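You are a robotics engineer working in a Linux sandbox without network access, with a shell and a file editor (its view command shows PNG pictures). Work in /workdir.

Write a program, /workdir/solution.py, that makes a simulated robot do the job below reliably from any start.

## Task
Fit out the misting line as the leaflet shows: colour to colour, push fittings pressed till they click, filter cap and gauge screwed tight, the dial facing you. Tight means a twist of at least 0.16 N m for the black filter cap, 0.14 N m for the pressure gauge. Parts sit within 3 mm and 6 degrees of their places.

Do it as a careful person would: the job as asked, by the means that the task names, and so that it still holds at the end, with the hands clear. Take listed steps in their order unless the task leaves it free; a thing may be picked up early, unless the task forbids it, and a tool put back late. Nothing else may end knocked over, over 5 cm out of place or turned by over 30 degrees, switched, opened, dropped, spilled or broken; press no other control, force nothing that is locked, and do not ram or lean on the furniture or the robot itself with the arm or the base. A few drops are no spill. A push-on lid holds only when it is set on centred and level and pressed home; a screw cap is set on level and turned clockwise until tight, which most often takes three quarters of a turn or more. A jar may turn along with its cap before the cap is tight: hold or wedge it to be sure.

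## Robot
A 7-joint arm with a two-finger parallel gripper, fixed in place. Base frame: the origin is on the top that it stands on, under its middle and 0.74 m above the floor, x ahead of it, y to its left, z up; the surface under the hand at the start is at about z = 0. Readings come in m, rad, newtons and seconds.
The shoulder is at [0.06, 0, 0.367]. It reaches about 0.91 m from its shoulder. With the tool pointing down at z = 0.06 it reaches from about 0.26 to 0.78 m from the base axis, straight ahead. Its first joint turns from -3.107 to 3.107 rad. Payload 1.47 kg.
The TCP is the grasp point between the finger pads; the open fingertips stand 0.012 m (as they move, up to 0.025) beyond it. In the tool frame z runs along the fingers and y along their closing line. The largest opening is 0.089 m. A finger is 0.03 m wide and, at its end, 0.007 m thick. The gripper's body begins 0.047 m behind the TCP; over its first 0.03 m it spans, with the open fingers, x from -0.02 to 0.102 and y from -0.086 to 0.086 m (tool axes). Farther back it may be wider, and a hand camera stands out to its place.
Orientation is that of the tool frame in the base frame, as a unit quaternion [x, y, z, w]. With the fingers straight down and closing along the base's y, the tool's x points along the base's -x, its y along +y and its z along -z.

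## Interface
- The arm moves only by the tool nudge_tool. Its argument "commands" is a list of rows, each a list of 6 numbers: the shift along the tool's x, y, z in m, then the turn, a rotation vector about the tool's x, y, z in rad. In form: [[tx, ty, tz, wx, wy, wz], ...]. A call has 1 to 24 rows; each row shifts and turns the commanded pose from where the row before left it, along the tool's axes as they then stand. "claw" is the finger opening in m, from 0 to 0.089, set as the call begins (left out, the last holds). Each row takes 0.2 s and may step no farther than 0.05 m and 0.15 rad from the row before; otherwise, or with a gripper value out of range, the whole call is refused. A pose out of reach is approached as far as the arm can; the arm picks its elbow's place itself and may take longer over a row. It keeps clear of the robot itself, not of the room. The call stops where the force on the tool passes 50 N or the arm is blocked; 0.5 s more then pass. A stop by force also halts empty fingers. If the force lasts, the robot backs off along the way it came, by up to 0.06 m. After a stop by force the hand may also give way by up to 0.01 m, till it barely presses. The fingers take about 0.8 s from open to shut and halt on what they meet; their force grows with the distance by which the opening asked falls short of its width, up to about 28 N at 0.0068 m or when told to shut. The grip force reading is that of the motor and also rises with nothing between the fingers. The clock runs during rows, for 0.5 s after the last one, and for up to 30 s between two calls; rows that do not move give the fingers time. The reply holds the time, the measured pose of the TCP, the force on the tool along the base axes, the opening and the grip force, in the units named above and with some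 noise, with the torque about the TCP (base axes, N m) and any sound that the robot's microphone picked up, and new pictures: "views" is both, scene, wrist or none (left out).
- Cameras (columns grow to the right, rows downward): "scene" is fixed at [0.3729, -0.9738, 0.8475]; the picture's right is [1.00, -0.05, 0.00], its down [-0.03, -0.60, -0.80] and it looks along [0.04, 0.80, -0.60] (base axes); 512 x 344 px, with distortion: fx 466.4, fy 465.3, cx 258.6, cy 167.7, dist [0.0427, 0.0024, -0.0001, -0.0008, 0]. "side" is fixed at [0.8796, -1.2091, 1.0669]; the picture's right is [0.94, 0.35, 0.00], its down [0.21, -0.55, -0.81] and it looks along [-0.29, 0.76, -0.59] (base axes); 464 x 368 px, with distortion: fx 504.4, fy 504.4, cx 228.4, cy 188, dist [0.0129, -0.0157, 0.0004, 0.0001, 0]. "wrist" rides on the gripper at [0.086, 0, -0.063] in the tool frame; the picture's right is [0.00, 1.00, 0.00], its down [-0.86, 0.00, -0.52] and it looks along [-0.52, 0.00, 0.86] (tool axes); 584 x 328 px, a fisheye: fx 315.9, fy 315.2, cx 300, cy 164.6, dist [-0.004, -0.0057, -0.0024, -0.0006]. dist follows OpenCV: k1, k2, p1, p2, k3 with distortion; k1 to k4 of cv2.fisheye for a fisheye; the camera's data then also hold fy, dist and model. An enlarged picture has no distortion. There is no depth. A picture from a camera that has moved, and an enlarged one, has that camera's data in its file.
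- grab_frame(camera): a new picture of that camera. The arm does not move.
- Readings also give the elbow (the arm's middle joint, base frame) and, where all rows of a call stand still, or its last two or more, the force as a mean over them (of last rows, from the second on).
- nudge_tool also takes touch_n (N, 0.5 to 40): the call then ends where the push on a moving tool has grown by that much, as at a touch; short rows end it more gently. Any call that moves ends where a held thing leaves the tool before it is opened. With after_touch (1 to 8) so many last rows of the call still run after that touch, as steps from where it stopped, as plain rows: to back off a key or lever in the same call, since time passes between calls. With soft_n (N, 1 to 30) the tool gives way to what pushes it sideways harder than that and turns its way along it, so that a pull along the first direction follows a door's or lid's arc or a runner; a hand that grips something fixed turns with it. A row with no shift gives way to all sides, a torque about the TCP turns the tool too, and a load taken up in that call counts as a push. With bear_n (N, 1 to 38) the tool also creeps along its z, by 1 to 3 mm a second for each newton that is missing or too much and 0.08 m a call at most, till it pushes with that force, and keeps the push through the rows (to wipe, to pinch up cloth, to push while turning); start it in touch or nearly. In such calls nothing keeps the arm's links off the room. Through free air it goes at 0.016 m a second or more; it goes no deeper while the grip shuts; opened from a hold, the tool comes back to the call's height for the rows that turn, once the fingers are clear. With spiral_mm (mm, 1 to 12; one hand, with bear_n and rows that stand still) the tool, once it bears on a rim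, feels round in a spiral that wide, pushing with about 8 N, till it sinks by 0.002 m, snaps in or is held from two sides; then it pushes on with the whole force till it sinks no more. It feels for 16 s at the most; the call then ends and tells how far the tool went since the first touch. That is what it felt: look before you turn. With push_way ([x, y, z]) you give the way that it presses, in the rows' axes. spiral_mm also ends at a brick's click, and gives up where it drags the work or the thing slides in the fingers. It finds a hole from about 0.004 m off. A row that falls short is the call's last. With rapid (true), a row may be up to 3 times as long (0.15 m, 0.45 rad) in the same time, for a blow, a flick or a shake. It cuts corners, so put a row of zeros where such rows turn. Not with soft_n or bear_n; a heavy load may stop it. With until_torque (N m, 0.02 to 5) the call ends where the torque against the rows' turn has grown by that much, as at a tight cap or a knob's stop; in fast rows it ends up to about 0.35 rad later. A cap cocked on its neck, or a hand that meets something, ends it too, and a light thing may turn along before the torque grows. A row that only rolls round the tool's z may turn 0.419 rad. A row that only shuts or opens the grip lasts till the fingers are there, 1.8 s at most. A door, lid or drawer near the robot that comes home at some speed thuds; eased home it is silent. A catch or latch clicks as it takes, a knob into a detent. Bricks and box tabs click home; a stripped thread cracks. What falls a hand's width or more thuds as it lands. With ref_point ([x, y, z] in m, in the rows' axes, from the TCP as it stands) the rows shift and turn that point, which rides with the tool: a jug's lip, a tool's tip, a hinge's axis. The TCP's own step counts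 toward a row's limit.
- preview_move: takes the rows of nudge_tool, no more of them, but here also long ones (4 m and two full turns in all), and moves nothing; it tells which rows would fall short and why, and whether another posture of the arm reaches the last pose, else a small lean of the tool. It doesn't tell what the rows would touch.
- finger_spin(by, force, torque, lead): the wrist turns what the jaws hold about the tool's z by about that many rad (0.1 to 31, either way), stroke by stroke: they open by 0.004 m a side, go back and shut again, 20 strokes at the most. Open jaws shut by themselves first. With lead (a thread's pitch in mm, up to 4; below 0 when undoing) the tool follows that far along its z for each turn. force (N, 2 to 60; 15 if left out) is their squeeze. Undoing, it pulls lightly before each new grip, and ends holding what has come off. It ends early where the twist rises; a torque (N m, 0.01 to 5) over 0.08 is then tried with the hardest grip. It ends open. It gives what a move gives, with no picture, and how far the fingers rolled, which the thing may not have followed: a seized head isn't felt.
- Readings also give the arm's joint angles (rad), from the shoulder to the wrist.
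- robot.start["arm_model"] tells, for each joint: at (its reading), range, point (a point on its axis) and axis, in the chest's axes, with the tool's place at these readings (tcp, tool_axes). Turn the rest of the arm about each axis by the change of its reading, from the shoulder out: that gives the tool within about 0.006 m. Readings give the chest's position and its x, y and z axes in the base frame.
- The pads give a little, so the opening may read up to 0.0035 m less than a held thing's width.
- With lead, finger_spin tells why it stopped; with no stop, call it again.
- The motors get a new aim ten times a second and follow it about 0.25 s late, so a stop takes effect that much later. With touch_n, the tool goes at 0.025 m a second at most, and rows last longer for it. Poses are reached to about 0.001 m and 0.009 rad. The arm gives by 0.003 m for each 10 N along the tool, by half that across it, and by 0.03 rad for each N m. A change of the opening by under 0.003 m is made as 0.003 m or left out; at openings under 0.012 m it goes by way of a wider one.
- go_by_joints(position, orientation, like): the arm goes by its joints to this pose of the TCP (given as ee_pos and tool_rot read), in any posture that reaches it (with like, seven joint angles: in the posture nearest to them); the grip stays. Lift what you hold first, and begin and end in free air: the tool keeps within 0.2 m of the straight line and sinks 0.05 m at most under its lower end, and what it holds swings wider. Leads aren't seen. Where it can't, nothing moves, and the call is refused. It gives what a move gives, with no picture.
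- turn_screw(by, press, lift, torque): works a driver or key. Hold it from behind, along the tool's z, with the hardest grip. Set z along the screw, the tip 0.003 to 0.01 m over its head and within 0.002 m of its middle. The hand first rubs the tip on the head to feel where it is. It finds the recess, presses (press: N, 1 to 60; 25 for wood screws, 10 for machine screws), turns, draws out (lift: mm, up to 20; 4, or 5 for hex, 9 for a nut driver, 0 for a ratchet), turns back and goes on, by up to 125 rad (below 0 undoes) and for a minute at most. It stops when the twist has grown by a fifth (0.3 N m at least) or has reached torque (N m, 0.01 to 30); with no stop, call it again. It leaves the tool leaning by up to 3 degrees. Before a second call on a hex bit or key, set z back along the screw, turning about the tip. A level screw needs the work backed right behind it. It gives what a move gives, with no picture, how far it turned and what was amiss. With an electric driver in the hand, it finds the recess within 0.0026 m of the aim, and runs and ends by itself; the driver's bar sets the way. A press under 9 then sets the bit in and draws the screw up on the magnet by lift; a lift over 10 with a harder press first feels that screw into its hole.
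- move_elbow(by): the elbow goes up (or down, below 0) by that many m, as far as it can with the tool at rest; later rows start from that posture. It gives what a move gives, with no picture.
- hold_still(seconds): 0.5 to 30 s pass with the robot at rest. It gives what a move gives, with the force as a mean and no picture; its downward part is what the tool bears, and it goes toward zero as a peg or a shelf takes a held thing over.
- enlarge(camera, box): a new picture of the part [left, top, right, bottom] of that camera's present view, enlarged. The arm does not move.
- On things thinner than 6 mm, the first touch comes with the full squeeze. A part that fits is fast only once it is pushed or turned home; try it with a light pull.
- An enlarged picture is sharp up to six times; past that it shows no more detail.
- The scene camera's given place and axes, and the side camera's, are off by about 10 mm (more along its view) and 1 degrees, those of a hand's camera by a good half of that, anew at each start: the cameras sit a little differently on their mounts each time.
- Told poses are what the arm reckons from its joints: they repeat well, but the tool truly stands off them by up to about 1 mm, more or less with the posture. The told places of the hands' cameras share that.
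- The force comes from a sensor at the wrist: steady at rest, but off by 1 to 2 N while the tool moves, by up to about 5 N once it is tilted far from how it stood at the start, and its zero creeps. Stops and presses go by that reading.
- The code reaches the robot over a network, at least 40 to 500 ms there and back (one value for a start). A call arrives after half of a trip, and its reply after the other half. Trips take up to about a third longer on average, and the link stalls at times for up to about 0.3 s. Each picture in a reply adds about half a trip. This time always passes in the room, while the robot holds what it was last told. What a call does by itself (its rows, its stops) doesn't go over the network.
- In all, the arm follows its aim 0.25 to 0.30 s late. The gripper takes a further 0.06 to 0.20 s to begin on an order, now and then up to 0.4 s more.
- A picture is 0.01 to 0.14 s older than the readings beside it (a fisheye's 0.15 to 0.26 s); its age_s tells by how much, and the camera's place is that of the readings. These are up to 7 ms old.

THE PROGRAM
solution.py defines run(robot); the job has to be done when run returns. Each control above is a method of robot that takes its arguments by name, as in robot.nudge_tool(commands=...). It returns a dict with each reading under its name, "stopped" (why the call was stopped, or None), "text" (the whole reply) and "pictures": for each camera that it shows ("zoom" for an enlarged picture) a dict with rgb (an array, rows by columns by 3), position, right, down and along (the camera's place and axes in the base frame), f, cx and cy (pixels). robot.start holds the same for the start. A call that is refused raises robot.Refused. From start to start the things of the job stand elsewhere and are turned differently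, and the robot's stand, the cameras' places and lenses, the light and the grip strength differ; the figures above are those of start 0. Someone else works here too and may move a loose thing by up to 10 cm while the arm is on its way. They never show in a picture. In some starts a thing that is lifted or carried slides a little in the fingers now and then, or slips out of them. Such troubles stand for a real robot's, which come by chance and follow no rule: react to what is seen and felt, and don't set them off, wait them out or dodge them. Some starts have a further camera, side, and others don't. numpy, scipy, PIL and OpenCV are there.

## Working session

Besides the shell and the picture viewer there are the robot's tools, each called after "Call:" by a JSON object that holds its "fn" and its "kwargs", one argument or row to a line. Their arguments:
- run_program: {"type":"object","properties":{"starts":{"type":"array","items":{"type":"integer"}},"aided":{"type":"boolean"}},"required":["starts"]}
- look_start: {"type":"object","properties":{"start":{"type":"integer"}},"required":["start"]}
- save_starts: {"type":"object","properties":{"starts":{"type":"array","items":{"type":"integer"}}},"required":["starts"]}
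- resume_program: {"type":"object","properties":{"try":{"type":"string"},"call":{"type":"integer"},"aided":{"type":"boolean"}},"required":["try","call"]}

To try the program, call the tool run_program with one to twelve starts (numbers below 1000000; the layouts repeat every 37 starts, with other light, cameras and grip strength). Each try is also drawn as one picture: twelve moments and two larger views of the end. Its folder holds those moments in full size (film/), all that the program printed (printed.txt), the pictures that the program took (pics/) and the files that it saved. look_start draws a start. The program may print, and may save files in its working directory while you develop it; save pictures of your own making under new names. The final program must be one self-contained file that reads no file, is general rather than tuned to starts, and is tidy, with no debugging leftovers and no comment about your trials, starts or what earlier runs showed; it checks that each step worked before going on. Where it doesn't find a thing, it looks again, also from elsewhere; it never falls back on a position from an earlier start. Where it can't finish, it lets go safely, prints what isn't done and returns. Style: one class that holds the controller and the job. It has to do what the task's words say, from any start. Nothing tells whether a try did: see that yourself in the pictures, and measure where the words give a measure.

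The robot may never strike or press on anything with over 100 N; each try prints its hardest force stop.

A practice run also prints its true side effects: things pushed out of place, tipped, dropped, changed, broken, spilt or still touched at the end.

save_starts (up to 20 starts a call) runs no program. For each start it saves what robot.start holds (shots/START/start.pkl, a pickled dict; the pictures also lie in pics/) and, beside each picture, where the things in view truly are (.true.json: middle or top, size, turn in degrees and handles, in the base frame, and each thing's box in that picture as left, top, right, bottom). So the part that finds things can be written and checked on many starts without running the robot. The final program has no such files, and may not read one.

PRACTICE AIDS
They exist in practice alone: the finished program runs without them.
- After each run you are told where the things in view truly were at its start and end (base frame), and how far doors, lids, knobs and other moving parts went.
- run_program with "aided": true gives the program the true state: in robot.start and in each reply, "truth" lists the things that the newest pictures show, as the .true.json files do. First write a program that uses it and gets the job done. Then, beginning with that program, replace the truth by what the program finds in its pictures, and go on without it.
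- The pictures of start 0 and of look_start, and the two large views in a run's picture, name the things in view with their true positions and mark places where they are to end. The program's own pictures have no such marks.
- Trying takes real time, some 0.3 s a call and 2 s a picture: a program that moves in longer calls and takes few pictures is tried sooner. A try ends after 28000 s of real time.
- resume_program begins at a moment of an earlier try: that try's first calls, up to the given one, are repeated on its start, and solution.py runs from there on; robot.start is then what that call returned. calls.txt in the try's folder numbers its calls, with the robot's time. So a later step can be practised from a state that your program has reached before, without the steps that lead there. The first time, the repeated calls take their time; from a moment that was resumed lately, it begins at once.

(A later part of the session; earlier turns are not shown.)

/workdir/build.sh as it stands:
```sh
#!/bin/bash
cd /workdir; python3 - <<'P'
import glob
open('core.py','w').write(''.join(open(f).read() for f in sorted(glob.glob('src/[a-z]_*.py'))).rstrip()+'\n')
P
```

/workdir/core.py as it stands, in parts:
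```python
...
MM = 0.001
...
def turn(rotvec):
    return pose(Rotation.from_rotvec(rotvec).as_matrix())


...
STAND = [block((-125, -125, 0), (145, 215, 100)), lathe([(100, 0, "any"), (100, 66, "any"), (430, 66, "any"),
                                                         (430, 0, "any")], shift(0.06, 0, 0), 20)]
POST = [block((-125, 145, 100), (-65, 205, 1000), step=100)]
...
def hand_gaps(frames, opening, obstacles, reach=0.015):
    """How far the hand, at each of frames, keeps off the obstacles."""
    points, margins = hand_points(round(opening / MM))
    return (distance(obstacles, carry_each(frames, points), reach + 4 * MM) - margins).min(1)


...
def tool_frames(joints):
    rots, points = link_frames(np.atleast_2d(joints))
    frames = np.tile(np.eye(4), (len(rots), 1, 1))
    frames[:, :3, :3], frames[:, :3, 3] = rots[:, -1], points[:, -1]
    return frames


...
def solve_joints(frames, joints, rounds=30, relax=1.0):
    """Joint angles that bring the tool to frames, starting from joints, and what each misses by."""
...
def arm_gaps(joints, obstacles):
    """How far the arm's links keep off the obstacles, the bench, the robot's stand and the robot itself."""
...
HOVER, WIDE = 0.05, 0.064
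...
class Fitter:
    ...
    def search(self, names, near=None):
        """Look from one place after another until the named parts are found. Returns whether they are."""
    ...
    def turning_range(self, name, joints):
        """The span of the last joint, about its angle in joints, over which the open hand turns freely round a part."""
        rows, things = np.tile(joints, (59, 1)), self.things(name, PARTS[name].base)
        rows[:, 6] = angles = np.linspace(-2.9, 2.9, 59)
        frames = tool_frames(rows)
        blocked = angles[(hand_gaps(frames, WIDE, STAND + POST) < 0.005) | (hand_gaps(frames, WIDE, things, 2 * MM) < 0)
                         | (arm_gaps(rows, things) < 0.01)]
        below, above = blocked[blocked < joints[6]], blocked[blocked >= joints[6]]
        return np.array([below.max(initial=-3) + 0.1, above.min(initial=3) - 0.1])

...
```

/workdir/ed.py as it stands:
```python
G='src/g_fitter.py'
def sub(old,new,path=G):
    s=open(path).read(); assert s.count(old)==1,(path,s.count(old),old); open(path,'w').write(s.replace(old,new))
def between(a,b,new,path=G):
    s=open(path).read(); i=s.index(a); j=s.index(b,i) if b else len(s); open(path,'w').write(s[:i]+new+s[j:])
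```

View /workdir/v/a.png

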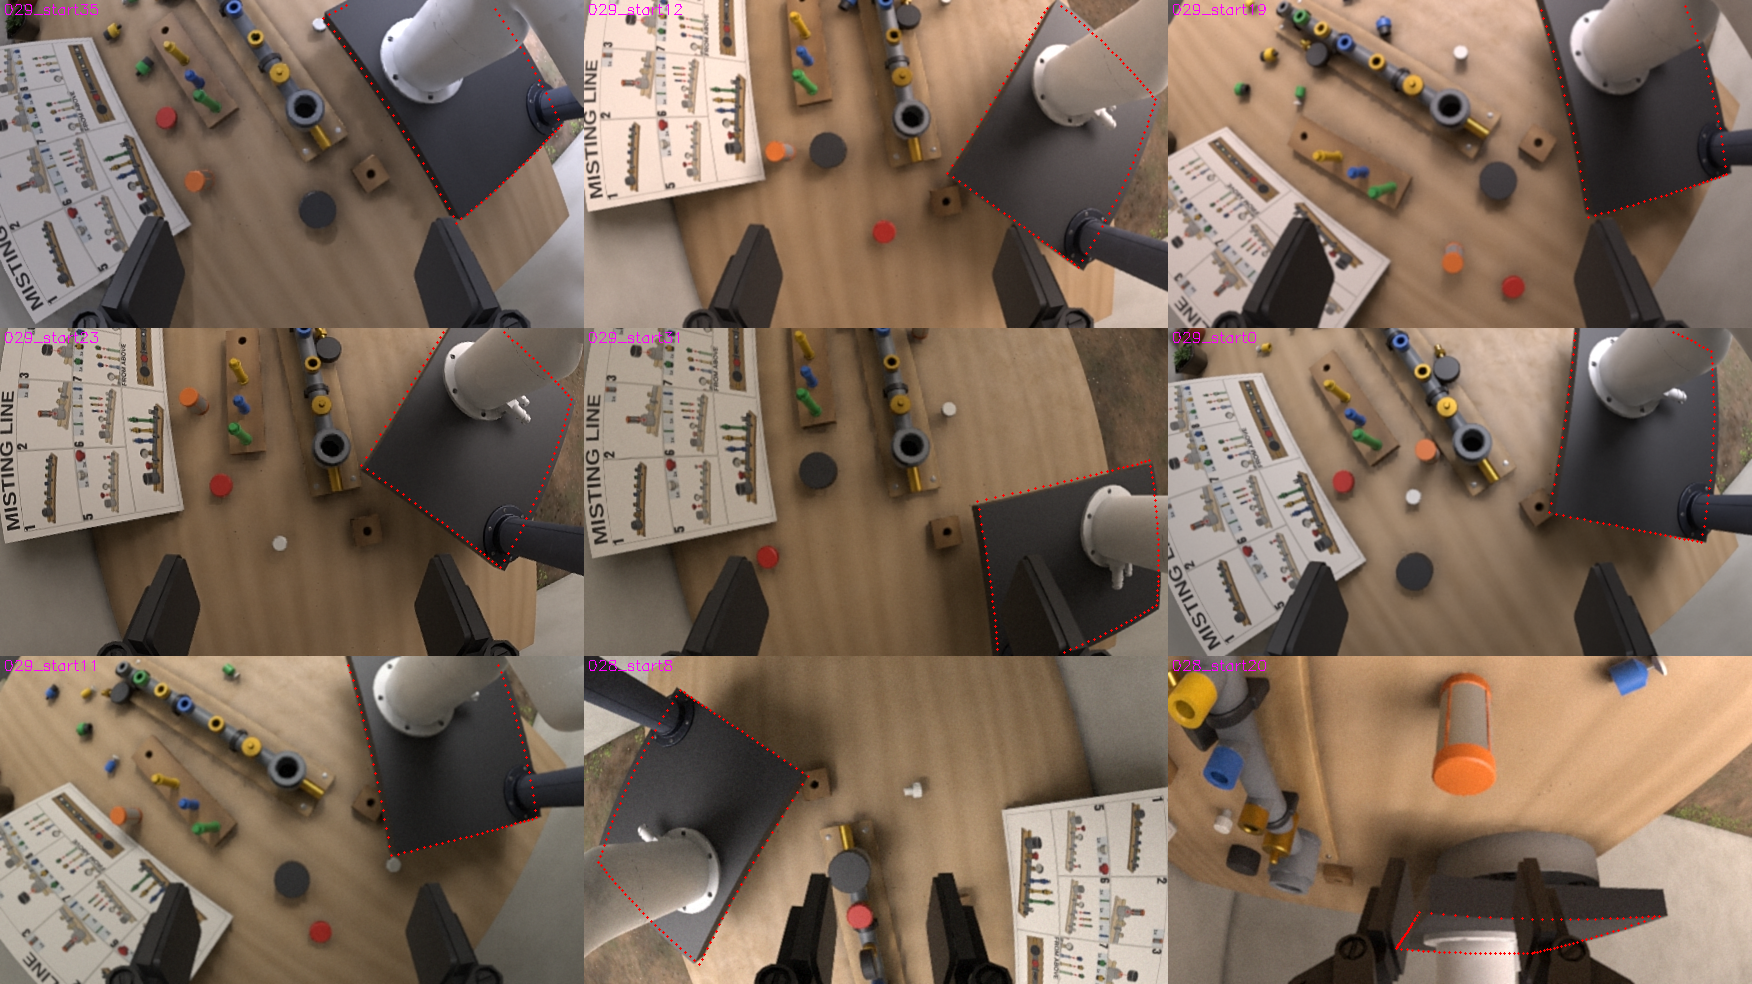

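```bash
cd /workdir && python3 - <<'E'
from ed import *
sub("""        blocked = angles[(hand_gaps(frames, WIDE, STAND + POST) < 0.005) | (hand_gaps(frames, WIDE, things, 2 * MM) < 0)
                         | (arm_gaps(rows, things) < 0.01)]""","""        blocked = angles[(hand_gaps(frames, WIDE, STAND[1:] + POST) < 0.005) | (arm_gaps(rows, things) < 0.01)
                         | (hand_gaps(frames, WIDE, things + STAND[:1], 2 * MM) < 0)]""")
E
./build.sh
```

```text
(no output)
```

Call:
{"fn": "run_program", "kwargs": {
  "starts": [12,35,21],
  "aided": true
}}

```text
start 12: the program ran to its end; ended at 1594 s after 921 calls; force stops 0; side effects: none; picture: runs/030_start12/film.png
truly, at the start (base frame, m): filter screen middle [0.365, 0.327, 0.033], turned 10.0 degrees; black filter cap middle [0.305, 0.283, 0.016], turned -121.0 degrees; pressure gauge middle [0.334, 0.015, 0.022], turned -141.0 degrees; red tap knob middle [0.16, 0.342, 0.013], turned 43.0 degrees; white bung middle [0.294, -0.046, 0.013], turned 12.0 degrees; blue riser middle [0.417, 0.182, 0.046], turned -46.0 degrees; yellow riser middle [0.452, 0.146, 0.056], turned -46.0 degrees; green riser middle [0.383, 0.218, 0.066], turned -46.0 degrees; blue check valve middle [0.433, 0.05, 0.013], turned 97.0 degrees; yellow check valve middle [0.306, -0.121, 0.013], turned -90.0 degrees; green check valve middle [0.34, -0.082, 0.013], turned 131.0 degrees; blue mist nozzle middle [0.77, -0.009, 0.009], turned -37.0 degrees; yellow mist nozzle middle [0.526, 0.003, 0.009], turned 35.0 degrees; green mist nozzle middle [0.538, -0.142, 0.009], turned 80.0 degrees; misting leaflet middle [0.588, 0.305, 0.133], turned -45.0 degrees; riser holder middle [0.445, 0.153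, 0.011], turned -46.0 degrees
truly, at the end (base frame, m): filter screen middle [0.225, 0.176, 0.055], turned 10.0 degrees; black filter cap middle [0.225, 0.175, 0.085], turned -131.0 degrees; pressure gauge middle [0.334, 0.015, 0.022], turned -141.0 degrees; red tap knob middle [0.16, 0.342, 0.013], turned 43.0 degrees; white bung middle [0.294, -0.046, 0.013], turned 12.0 degrees; blue riser middle [0.417, 0.182, 0.046], turned -46.0 degrees; yellow riser middle [0.452, 0.146, 0.056], turned -46.0 degrees; green riser middle [0.383, 0.218, 0.066], turned -46.0 degrees; blue check valve middle [0.433, 0.05, 0.013], turned 97.0 degrees; yellow check valve middle [0.306, -0.121, 0.013], turned -90.0 degrees; green check valve middle [0.34, -0.082, 0.013], turned 131.0 degrees; blue mist nozzle middle [0.77, -0.009, 0.009], turned -37.0 degrees; yellow mist nozzle middle [0.526, 0.003, 0.009], turned 35.0 degrees; green mist nozzle middle [0.538, -0.142, 0.009], turned 80.0 degrees; bung holder middle [0.105, 0.246, 0.01], turned -45.0 degrees; riser holder middle [0.445, 0.153, 0.011], turned -46.0 degrees
cap: the hand has no room to turn
cap: the hand has no room to turn
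cap: the hand has no room to turn
cap: the hand has no room to turn
cap: the hand has no room to turn
cap: the hand has no room to turn
cap: the hand has no room to turn
cap: the hand has no room to turn
cap: the hand has no room to turn
cap: the hand has no room to turn
cap: the hand has no room to turn
cap: the hand has no room to turn
LEFT ['cap']
real 1572 robot 1501 calls 919

start 35: the program ran to its end; ended at 1362 s after 795 calls; force stops 0; side effects: none; picture: runs/030_start35/film.png
truly, at the start (base frame, m): filter screen middle [0.422, -0.037, 0.033], turned 158.0 degrees; black filter cap middle [0.298, 0.099, 0.016], turned 99.0 degrees; pressure gauge middle [0.304, -0.37, 0.014], turned -112.0 degrees; red tap knob middle [0.421, -0.156, 0.013], turned -14.0 degrees; white bung middle [0.13, -0.145, 0.013], turned -171.0 degrees; blue riser middle [0.344, -0.17, 0.046], turned -88.0 degrees; yellow riser middle [0.345, -0.22, 0.056], turned -88.0 degrees; green riser middle [0.342, -0.12, 0.066], turned -88.0 degrees; blue check valve middle [0.088, -0.305, 0.013], turned 103.0 degrees; yellow check valve middle [0.435, -0.377, 0.013], turned -5.0 degrees; green check valve middle [0.415, -0.264, 0.013], turned -167.0 degrees; blue mist nozzle middle [0.337, -0.603, 0.009], turned -82.0 degrees; yellow mist nozzle middle [0.078, -0.434, 0.009], turned -43.0 degrees; green mist nozzle middle [0.378, -0.421, 0.009], turned -22.0 degrees; riser holder middle [0.345, -0.21, 0.011], turned -88.0 degrees; misting leaflet middle [0.582, -0.2, 0.133], turned -90.0 degrees
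truly, at the end (base frame, m): filter screen middle [0.234, -0.035, 0.055], turned 24.0 degrees; black filter cap middle [0.233, -0.035, 0.086], turned 48.0 degrees; pressure gauge middle [0.304, -0.37, 0.014], turned -112.0 degrees; red tap knob middle [0.421, -0.156, 0.013], turned -14.0 degrees; white bung middle [0.13, -0.145, 0.013], turned -171.0 degrees; blue riser middle [0.344, -0.17, 0.046], turned -88.0 degrees; yellow riser middle [0.345, -0.22, 0.056], turned -88.0 degrees; green riser middle [0.342, -0.12, 0.066], turned -88.0 degrees; blue check valve middle [0.088, -0.305, 0.013], turned 103.0 degrees; yellow check valve middle [0.435, -0.377, 0.013], turned -5.0 degrees; green check valve middle [0.415, -0.264, 0.013], turned -167.0 degrees; blue mist nozzle middle [0.337, -0.603, 0.009], turned -82.0 degrees; yellow mist nozzle middle [0.078, -0.434, 0.009], turned -43.0 degrees; green mist nozzle middle [0.378, -0.421, 0.009], turned -22.0 degrees; bung holder middle [0.198, 0.1, 0.01], turned -90.0 degrees; riser holder middle [0.345, -0.21, 0.011], turned -88.0 degrees
cap: the hand has no room to turn
cap: the hand has no room to turn
cap: the hand has no room to turn
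cap: the hand has no room to turn
cap: the hand has no room to turn
cap: the hand has no room to turn
cap: the hand has no room to turn
cap: the hand has no room to turn
cap: the hand has no room to turn
cap: the hand has no room to turn
cap: the hand has no room to turn
cap: the hand has no room to turn
LEFT ['cap']
real 1244 robot 1187 calls 795

start 21: the program ran to its end; ended at 418 s after 207 calls; force stops 0; side effects: none; picture: runs/030_start21/film.png
truly, at the start (base frame, m): filter screen middle [0.229, 0.254, 0.033], turned 86.0 degrees; black filter cap middle [0.311, 0.363, 0.016], turned -1.0 degrees; pressure gauge middle [0.426, -0.166, 0.021], turned 116.0 degrees; red tap knob middle [0.128, 0.271, 0.013], turned 104.0 degrees; white bung middle [0.163, 0.35, 0.013], turned 135.0 degrees; blue riser middle [0.417, 0.096, 0.046], turned -57.0 degrees; yellow riser middle [0.444, 0.054, 0.056], turned -57.0 degrees; green riser middle [0.39, 0.139, 0.066], turned -57.0 degrees; blue check valve middle [0.687, -0.142, 0.013], turned 96.0 degrees; yellow check valve middle [0.279, -0.087, 0.013], turned -26.0 degrees; green check valve middle [0.212, -0.167, 0.013], turned 151.0 degrees; blue mist nozzle middle [0.28, -0.271, 0.009], turned 100.0 degrees; yellow mist nozzle middle [0.673, -0.245, 0.009], turned 58.0 degrees; green mist nozzle middle [0.515, -0.099, 0.009], turned 117.0 degrees; misting leaflet middle [0.584, 0.213, 0.133], turned -43.0 degrees; bung holder middle [0.069, 0.211, 0.01], turned -45.0 degrees
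truly, at the end (base frame, m): filter screen middle [0.19, 0.139, 0.055], turned -33.0 degrees; black filter cap middle [0.19, 0.14, 0.083], turned 125.0 degrees; pressure gauge middle [0.426, -0.166, 0.021], turned 116.0 degrees; red tap knob middle [0.128, 0.271, 0.013], turned 104.0 degrees; white bung middle [0.163, 0.35, 0.013], turned 135.0 degrees; blue riser middle [0.417, 0.096, 0.046], turned -57.0 degrees; yellow riser middle [0.444, 0.054, 0.056], turned -57.0 degrees; green riser middle [0.39, 0.139, 0.066], turned -57.0 degrees; blue check valve middle [0.687, -0.142, 0.013], turned 96.0 degrees; yellow check valve middle [0.279, -0.087, 0.013], turned -26.0 degrees; green check valve middle [0.212, -0.167, 0.013], turned 151.0 degrees; blue mist nozzle middle [0.28, -0.271, 0.009], turned 100.0 degrees; yellow mist nozzle middle [0.673, -0.245, 0.009], turned 58.0 degrees; green mist nozzle middle [0.515, -0.099, 0.009], turned 117.0 degrees; bung holder middle [0.069, 0.211, 0.01], turned -45.0 degrees; riser holder middle [0.438, 0.063, 0.011], turned -57.0 degrees
cap: the hand has no room to turn
cap: the hand can't get over it
cap: the hand can't get over it
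cap: the hand can't get over it
cap: the hand can't get over it
cap: the hand can't get over it
cap: the hand can't get over it
cap: the hand can't get over it
cap: the hand can't get over it
cap: the hand can't get over it
cap: the hand can't get over it
cap: the hand can't get over it
LEFT ['cap']
real 391 robot 322 calls 206
```

```bash
cd /workdir && for s in 12 35 21; do echo == $s; awk '/> screw_in/{n++} n==1' runs/030_start$s/log.txt | grep -E "'j'|'q'|^!" | sed -E "s/'until_torque': 0.[12], //; s/ F \[.*op / /; s/'sum': \[[^]]*, ([-0-9.]+)\]/roll \1/" | cut -c1-260 | head -24; done; awk '/> screw_in/{n++} n==2' runs/030_start12/log.txt | grep -E "'j'|'q'|^!" | sed -E "s/'until_torque': 0.[12], //; s/ F \[.*op / /; s/'sum': \[[^]]*, ([-0-9.]+)\]/roll \1/" | cut -c1-200 | head -40
```

```text
== 12
  #166 t253 go_by {'q': [1.838, 0.218, -1.164, 2.557, -2.733, -0.536, -1.504], 'dq': 0.08} [223.8 174.9 143.1] 0.0708  
  #173 t262 nudge {roll -1149.0, 'j': [1.26, 0.25, -0.55, 2.56, -2.78, -0.39, -2.59], 'allow': [6.283, -0.698]} [223.2 175.7 103.3] 0.0636  
  #178 t275 nudge {roll 2000.0, 'j': [1.73, 0.4, -1.15, 2.64, -2.27, -0.48, -1.17], 'allow': [4.712, -2.793]} [225.6 176.2 102.4] 0.0556  
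  #179 t280 nudge {roll 2000.0, 'j': [1.97, 0.78, -1.43, 2.72, -1.84, -0.81, 0.43], 'allow': [2.618, -4.712]} [225.3 174.3 102.2] 0.0552  
  #180 t286 nudge {roll 2000.0, 'j': [2.01, 1.05, -1.47, 2.73, -1.71, -1.05, 2.37], 'allow': [0.698, -6.283]} [224.4 174.9 101.2] 0.0552  
  #181 t290 nudge {roll 532.0, 'j': [2.01, 1.09, -1.47, 2.73, -1.69, -1.09, 2.89], 'allow': [0.175, -6.283]} [224.5 175.3 101.1] 0.0552  
! regrip the hand has no room to turn
! screw_in the hand has no room to turn
! fasten the hand has no room to turn
== 35
  #169 t276 go_by {'q': [0.436, -0.244, -0.339, 2.704, 2.723, -0.737, -0.33], 'dq': 0.01} [246.9 -58.  207.4] 0.0703  
  #170 t277 go_by {'q': [1.059, -0.48, -0.967, 2.789, 2.539, -0.735, -0.164], 'dq': 0.01} [233.2 -34.8 182.7] 0.0703  
  #176 t287 nudge {roll -2842.0, 'j': [1.64, -0.79, -1.54, 2.96, 1.78, -0.8, -2.24], 'allow': [3.491, -0.873]} [233.8 -34.8 102.9] 0.0636  
  #180 t299 nudge {roll 2000.0, 'j': [1.67, -0.37, -1.56, 2.9, 2.14, -0.44, -0.55], 'allow': [1.571, -2.793]} [233.  -34.7 101.8] 0.0549  
  #181 t303 nudge {roll 1050.0, 'j': [1.83, -0.21, -1.8, 2.82, 2.49, -0.34, 0.08], 'allow': [0.524, -3.84]} [233.3 -35.  101.4] 0.0549  
  #182 t305 nudge {roll 423.0, 'j': [1.92, -0.18, -1.91, 2.8, 2.59, -0.32, 0.39], 'allow': [0.0, -4.363]} [233.1 -35.1 101.5] 0.0549  
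  #183 t307 nudge {roll 106.0, 'j': [1.92, -0.18, -1.92, 2.8, 2.61, -0.32, 0.45], 'allow': [0.0, -4.363]} [233.  -35.2 101.7] 0.0549  
! regrip the hand has no room to turn
  #185 t310 nudge {roll 0.0, 'j': [1.85, -0.16, -1.87, 2.8, 2.66, -0.33, 0.39], 'allow': [0.0, -4.363]} [233.  -35.  105.9] 0.0641  {'out of reach, approached as far as the arm can': "row 1 (row 1: the arm would meet the robot's body; short by 0.017 m and 0.0 
! screw_in the hand has no room to turn
! fasten the hand has no room to turn
== 21
  #172 t324 go_by {'q': [0.916, -0.07, -0.305, 2.613, -2.124, -0.768, 0.482], 'dq': 0.18} [161.5 309.6 257. ] 0.0708  
  #173 t326 go_by {'q': [1.236, -0.154, -0.536, 2.634, -1.386, -0.78, 0.415], 'dq': 0.06} [209.6 420.7 381.1] 0.0708  
  #174 t328 go_by {'q': [1.436, -0.241, -0.653, 2.66, -0.656, -0.784, 0.356], 'dq': 0.06} [311.6 434.5 483.5] 0.0708  
  #175 t329 go_by {'q': [1.637, -0.321, -0.763, 2.695, 0.093, -0.794, 0.284], 'dq': 0.05} [416.2 369.5 490.7] 0.0708  
  #176 t332 go_by {'q': [1.801, -0.398, -0.836, 2.73, 0.848, -0.768, 0.206], 'dq': 0.09} [453.3 275.1 393.7] 0.0708  
  #177 t334 go_by {'q': [2.0, -0.459, -0.935, 2.747, 1.651, -0.747, 0.075], 'dq': 0.09} [372.3 193.4 255.9] 0.0708  
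  #178 t335 go_by {'q': [2.278, -0.595, -1.103, 2.775, 2.381, -0.82, 0.0], 'dq': 0.01} [189.  139.6 183.5] 0.0708  
  #185 t348 nudge {roll -3066.0, 'j': [2.69, -0.92, -1.59, 2.92, 1.73, -0.93, -2.49], 'allow': [6.283, -0.524]} [189.1 140.5 103.1] 0.0639  
  #189 t360 nudge {roll 2000.0, 'j': [2.71, -0.59, -1.58, 2.9, 1.9, -0.63, -0.6], 'allow': [4.363, -2.618]} [190.  139.9 102.2] 0.0561  
  #190 t366 nudge {roll 2000.0, 'j': [2.9, -0.26, -1.81, 2.8, 2.36, -0.39, 0.93], 'allow': [2.443, -4.538]} [189.3 139.8 102.4] 0.0561  
  #191 t372 nudge {roll 1968.0, 'j': [2.98, -0.22, -1.94, 2.77, 2.51, -0.35, 2.7], 'allow': [0.524, -6.283]} [189.5 140.5 102. ] 0.0555  
  #192 t374 nudge {roll 200.0, 'j': [3.02, -0.21, -2.0, 2.76, 2.56, -0.34, 2.84], 'allow': [0.349, -6.283]} [189.5 140.5 102. ] 0.0555  
  #194 t380 nudge {roll -5745.0, 'j': [2.69, -1.04, -1.6, 2.92, 1.68, -1.05, -2.04], 'allow': [5.934, -1.047]} [189.2 140.2 103.5] 0.0639  
  #199 t393 nudge {roll 2000.0, 'j': [2.7, -0.88, -1.6, 2.92, 1.72, -0.9, -0.06], 'allow': [4.014, -2.967]} [189.8 139.9 100.3] 0.0555  
  #200 t400 nudge {roll 2000.0, 'j': [2.74, -0.56, -1.61, 2.89, 1.91, -0.6, 1.82], 'allow': [1.92, -5.061]} [189.2 139.8  99.5] 0.0555  
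  #201 t404 nudge {roll 1080.0, 'j': [2.87, -0.32, -1.76, 2.82, 2.23, -0.4, 2.57], 'allow': [0.873, -6.109]} [189.3 140.   99. ] 0.0555  
  #202 t406 nudge {roll 326.0, 'j': [2.92, -0.28, -1.84, 2.8, 2.33, -0.37, 2.78], 'allow': [0.524, -6.283]} [189.5 140.3  98.7] 0.0555  
  #203 t408 nudge {roll 116.0, 'j': [2.94, -0.27, -1.86, 2.79, 2.37, -0.36, 2.86], 'allow': [0.524, -6.283]} [189.6 140.2  98.6] 0.0555  
! regrip the hand has no room to turn
! screw_in the hand has no room to turn
! fasten the hand has no room to turn
  #184 t295 go_by {'q': [2.042, 1.157, -1.574, 2.704, -1.93, -1.279, 2.203], 'dq': 0.04} [190.1 153.4 137.7] 0.0644  
  #185 t296 go_by {'q': [2.021, 0.974, -1.501, 2.672, -2.119, -1.157, 1.503], 'dq': 0.01} [166.  135.8 140.2] 0.0644  
  #186 t298 go_by {'q': [2.0, 0.757, -1.415, 2.635, -2.328, -1.004, 0.82], 'dq': 0.02} [157.3 123.9 145. ] 0.0644  
  #187 t300 go_by {'q': [1.974, 0.545, -1.339, 2.604, -2.527, -0.859, 0.122], 'dq': 0.01} [165.5 122.7 148.4] 0.0644  
  #188 t301 go_by {'q': [1.932, 0.33, -1.246, 2.567, -2.733, -0.714, -0.569], 'dq': 0.02} [189.7 138.3 151.6] 0.0644  
  #189 t303 go_by {'q': [1.948, 0.141, -1.225, 2.536, -2.887, -0.572, -1.325], 'dq': 0.04} [223.6 175.3 160.4] 0.0644  
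  #196 t313 nudge {roll 4665.0, 'j': [2.0, 1.01, -1.46, 2.73, -1.72, -1.02, 2.18], 'allow': [0.873, -6.283]} [223.9 175.4 100.5] 0.0644  
  #202 t321 nudge {roll -200.0, 'j': [2.01, 0.98, -1.46, 2.74, -1.73, -0.98, 1.99], 'allow': [1.047, -6.283]} [224.1 174.5 100.4] 0.0552  
  #205 t325 nudge {roll -400.0, 'j': [1.99, 0.92, -1.45, 2.74, -1.76, -0.93, 1.59], 'allow': [1.396, -5.934]} [224.3 174.2 100.5] 0.0552  
  #208 t329 nudge {roll -600.0, 'j': [1.98, 0.83, -1.44, 2.73, -1.81, -0.84, 1.03], 'allow': [2.094, -5.411]} [225.  174.3 100.3] 0.0552  
  #211 t334 nudge {roll -800.0, 'j': [1.93, 0.68, -1.38, 2.71, -1.92, -0.71, 0.3], 'allow': [2.793, -4.538]} [225.5 174.4 100.4] 0.0556  
  #214 t340 nudge {roll -1000.0, 'j': [1.8, 0.47, -1.24, 2.66, -2.14, -0.53, -0.49], 'allow': [3.84, -3.491]} [225.8 175.3 100.6] 0.0556  
  #217 t345 nudge {roll -1200.0, 'j': [1.54, 0.32, -0.91, 2.6, -2.49, -0.42, -1.32], 'allow': [5.061, -2.269]} [224.9 176.1 100.8] 0.0556  
  #220 t352 nudge {roll -1400.0, 'j': [1.19, 0.25, -0.47, 2.55, -2.83, -0.38, -2.33], 'allow': [6.283, -0.873]} [223.8 175.4 101.6] 0.0556  
  #223 t356 nudge {roll -570.0, 'j': [1.04, 0.24, -0.29, 2.54, -2.95, -0.38, -2.76], 'allow': [6.283, -0.349]} [223.7 174.9 101.9] 0.0556  
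  #226 t360 nudge {roll -139.0, 'j': [1.01, 0.24, -0.25, 2.54, -2.97, -0.38, -2.87], 'allow': [6.283, -0.175]} [223.9 174.7 102. ] 0.0556  
  #229 t366 nudge {roll 5766.0, 'j': [1.99, 0.88, -1.45, 2.73, -1.78, -0.9, 1.66], 'allow': [1.396, -5.934]} [223.5 175.  101.9] 0.064  
  #234 t376 nudge {roll -2000.0, 'j': [1.84, 0.5, -1.28, 2.66, -2.12, -0.57, -0.06], 'allow': [3.316, -4.014]} [225.4 175.2 103.8] 0.0548  
  #242 t386 nudge {roll -2851.0, 'j': [1.19, 0.24, -0.47, 2.55, -2.84, -0.4, -2.12], 'allow': [6.283, -1.222]} [223.7 174.7 106.3] 0.0636  
  #246 t396 nudge {roll 2000.0, 'j': [1.67, 0.36, -1.07, 2.62, -2.36, -0.46, -0.66], 'allow': [4.189, -3.142]} [226.  175.7 102.9] 0.0556  
  #247 t402 nudge {roll 2000.0, 'j': [1.95, 0.74, -1.41, 2.71, -1.88, -0.77, 0.87], 'allow': [2.269, -5.061]} [225.2 174.1 101.9] 0.0556  
  #248 t407 nudge {roll 2000.0, 'j': [2.01, 1.01, -1.46, 2.74, -1.72, -1.02, 2.78], 'allow': [0.175, -6.283]} [224.1 175.2 101.3] 0.0556  
  #249 t409 nudge {roll 120.0, 'j': [2.01, 1.02, -1.46, 2.74, -1.71, -1.03, 2.9], 'allow': [0.175, -6.283]} [224.1 175.4 101.2] 0.0556  
! regrip the hand has no room to turn
! screw_in the hand has no room to turn
! fasten the hand has no room to turn
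```

```bash
cd /workdir && cat > t26.py <<'E'
import re,glob,sys,ast; from ck import *; from core import *
data=[]
for p in glob.glob('runs/030_start*/log.txt'):
    prev=None
    for l in open(p):
        m=re.search(r"nudge .*'sum': (\[.*?\]), 'j': (\[.*?\])",l)
        if 'go_by' in l: prev=None
        if m:
            s,j=ast.literal_eval(m[1]),np.array(ast.literal_eval(m[2]))
            if prev is not None and abs(s[5])>900 and 'out of' not in l: data.append((prev,s[5]/1000,j))
            prev=j
print(len(data))
A=np.array([d[0] for d in data]); R=np.array([d[1] for d in data]); B=np.array([d[2] for d in data])
def sim(A,R,W=np.ones(7),n=20):
    j=A.copy(); f0=tool_frames(A)
    for k in range(1,n+1):
        fr=np.array([f@turn(r*k/n*UP) for f,r in zip(f0,R)])
        j=solve_joints(fr,j,2,0)[0]
    return j
P=sim(A,R); e=abs(P-B).max(1); print(np.percentile(e,[50,90,100]))
for k in list(np.argsort(-e)[:6])+list(range(4)): print(A[k],R[k],'\n   ',B[k],'\n   ',P[k])
E
python3 t26.py
```

```text
155
[0.027 0.064 0.443]
[ 2.9  -0.26 -1.81  2.8   2.36 -0.39  0.93] 1.968 
    [ 2.98 -0.22 -1.94  2.77  2.51 -0.35  2.7 ] 
    [ 3.351 -0.144 -2.383  2.734  2.767 -0.327  2.392]
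[ 1.73  0.39 -1.14  2.64 -2.29 -0.47 -0.67] 2.0 
    [ 1.98  0.82 -1.44  2.73 -1.82 -0.83  1.18] 
    [ 1.973  0.772 -1.432  2.728 -1.844 -0.795  0.913]
[ 1.87  0.52 -1.32  2.69 -2.06 -0.58  0.1 ] 2.0 
    [ 2.    0.91 -1.46  2.74 -1.76 -0.93  2.08] 
    [ 1.997  0.892 -1.459  2.742 -1.767 -0.911  1.87 ]
[ 2.71 -0.59 -1.58  2.9   1.9  -0.63 -0.6 ] 2.0 
    [ 2.9  -0.26 -1.81  2.8   2.36 -0.39  0.93] 
    [ 2.966 -0.223 -1.923  2.778  2.487 -0.35   0.761]
[ 1.91  0.61 -1.36  2.7  -1.98 -0.65  0.22] 2.0 
    [ 2.    0.97 -1.46  2.74 -1.74 -0.98  2.22] 
    [ 2.004  0.95  -1.458  2.739 -1.747 -0.957  2.053]
[ 1.7   0.38 -1.1   2.63 -2.32 -0.46 -0.67] 2.0 
    [ 1.96  0.78 -1.43  2.72 -1.84 -0.81  1.05] 
    [ 1.965  0.752 -1.419  2.722 -1.858 -0.775  0.892]
[ 2.69 -0.92 -1.59  2.92  1.73 -0.93 -2.49] 2.0 
    [ 2.71 -0.59 -1.58  2.9   1.9  -0.63 -0.6 ] 
    [ 2.715 -0.604 -1.587  2.889  1.921 -0.641 -0.624]
[ 2.71 -0.59 -1.58  2.9   1.9  -0.63 -0.6 ] 2.0 
    [ 2.9  -0.26 -1.81  2.8   2.36 -0.39  0.93] 
    [ 2.966 -0.223 -1.923  2.778  2.487 -0.35   0.761]
[ 2.9  -0.26 -1.81  2.8   2.36 -0.39  0.93] 1.968 
    [ 2.98 -0.22 -1.94  2.77  2.51 -0.35  2.7 ] 
    [ 3.351 -0.144 -2.383  2.734  2.767 -0.327  2.392]
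[ 3.02 -0.21 -2.    2.76  2.56 -0.34  2.84] -5.745 
    [ 2.69 -1.04 -1.6   2.92  1.68 -1.05 -2.04] 
    [ 2.682 -1.039 -1.601  2.929  1.66  -1.039 -2.032]
```

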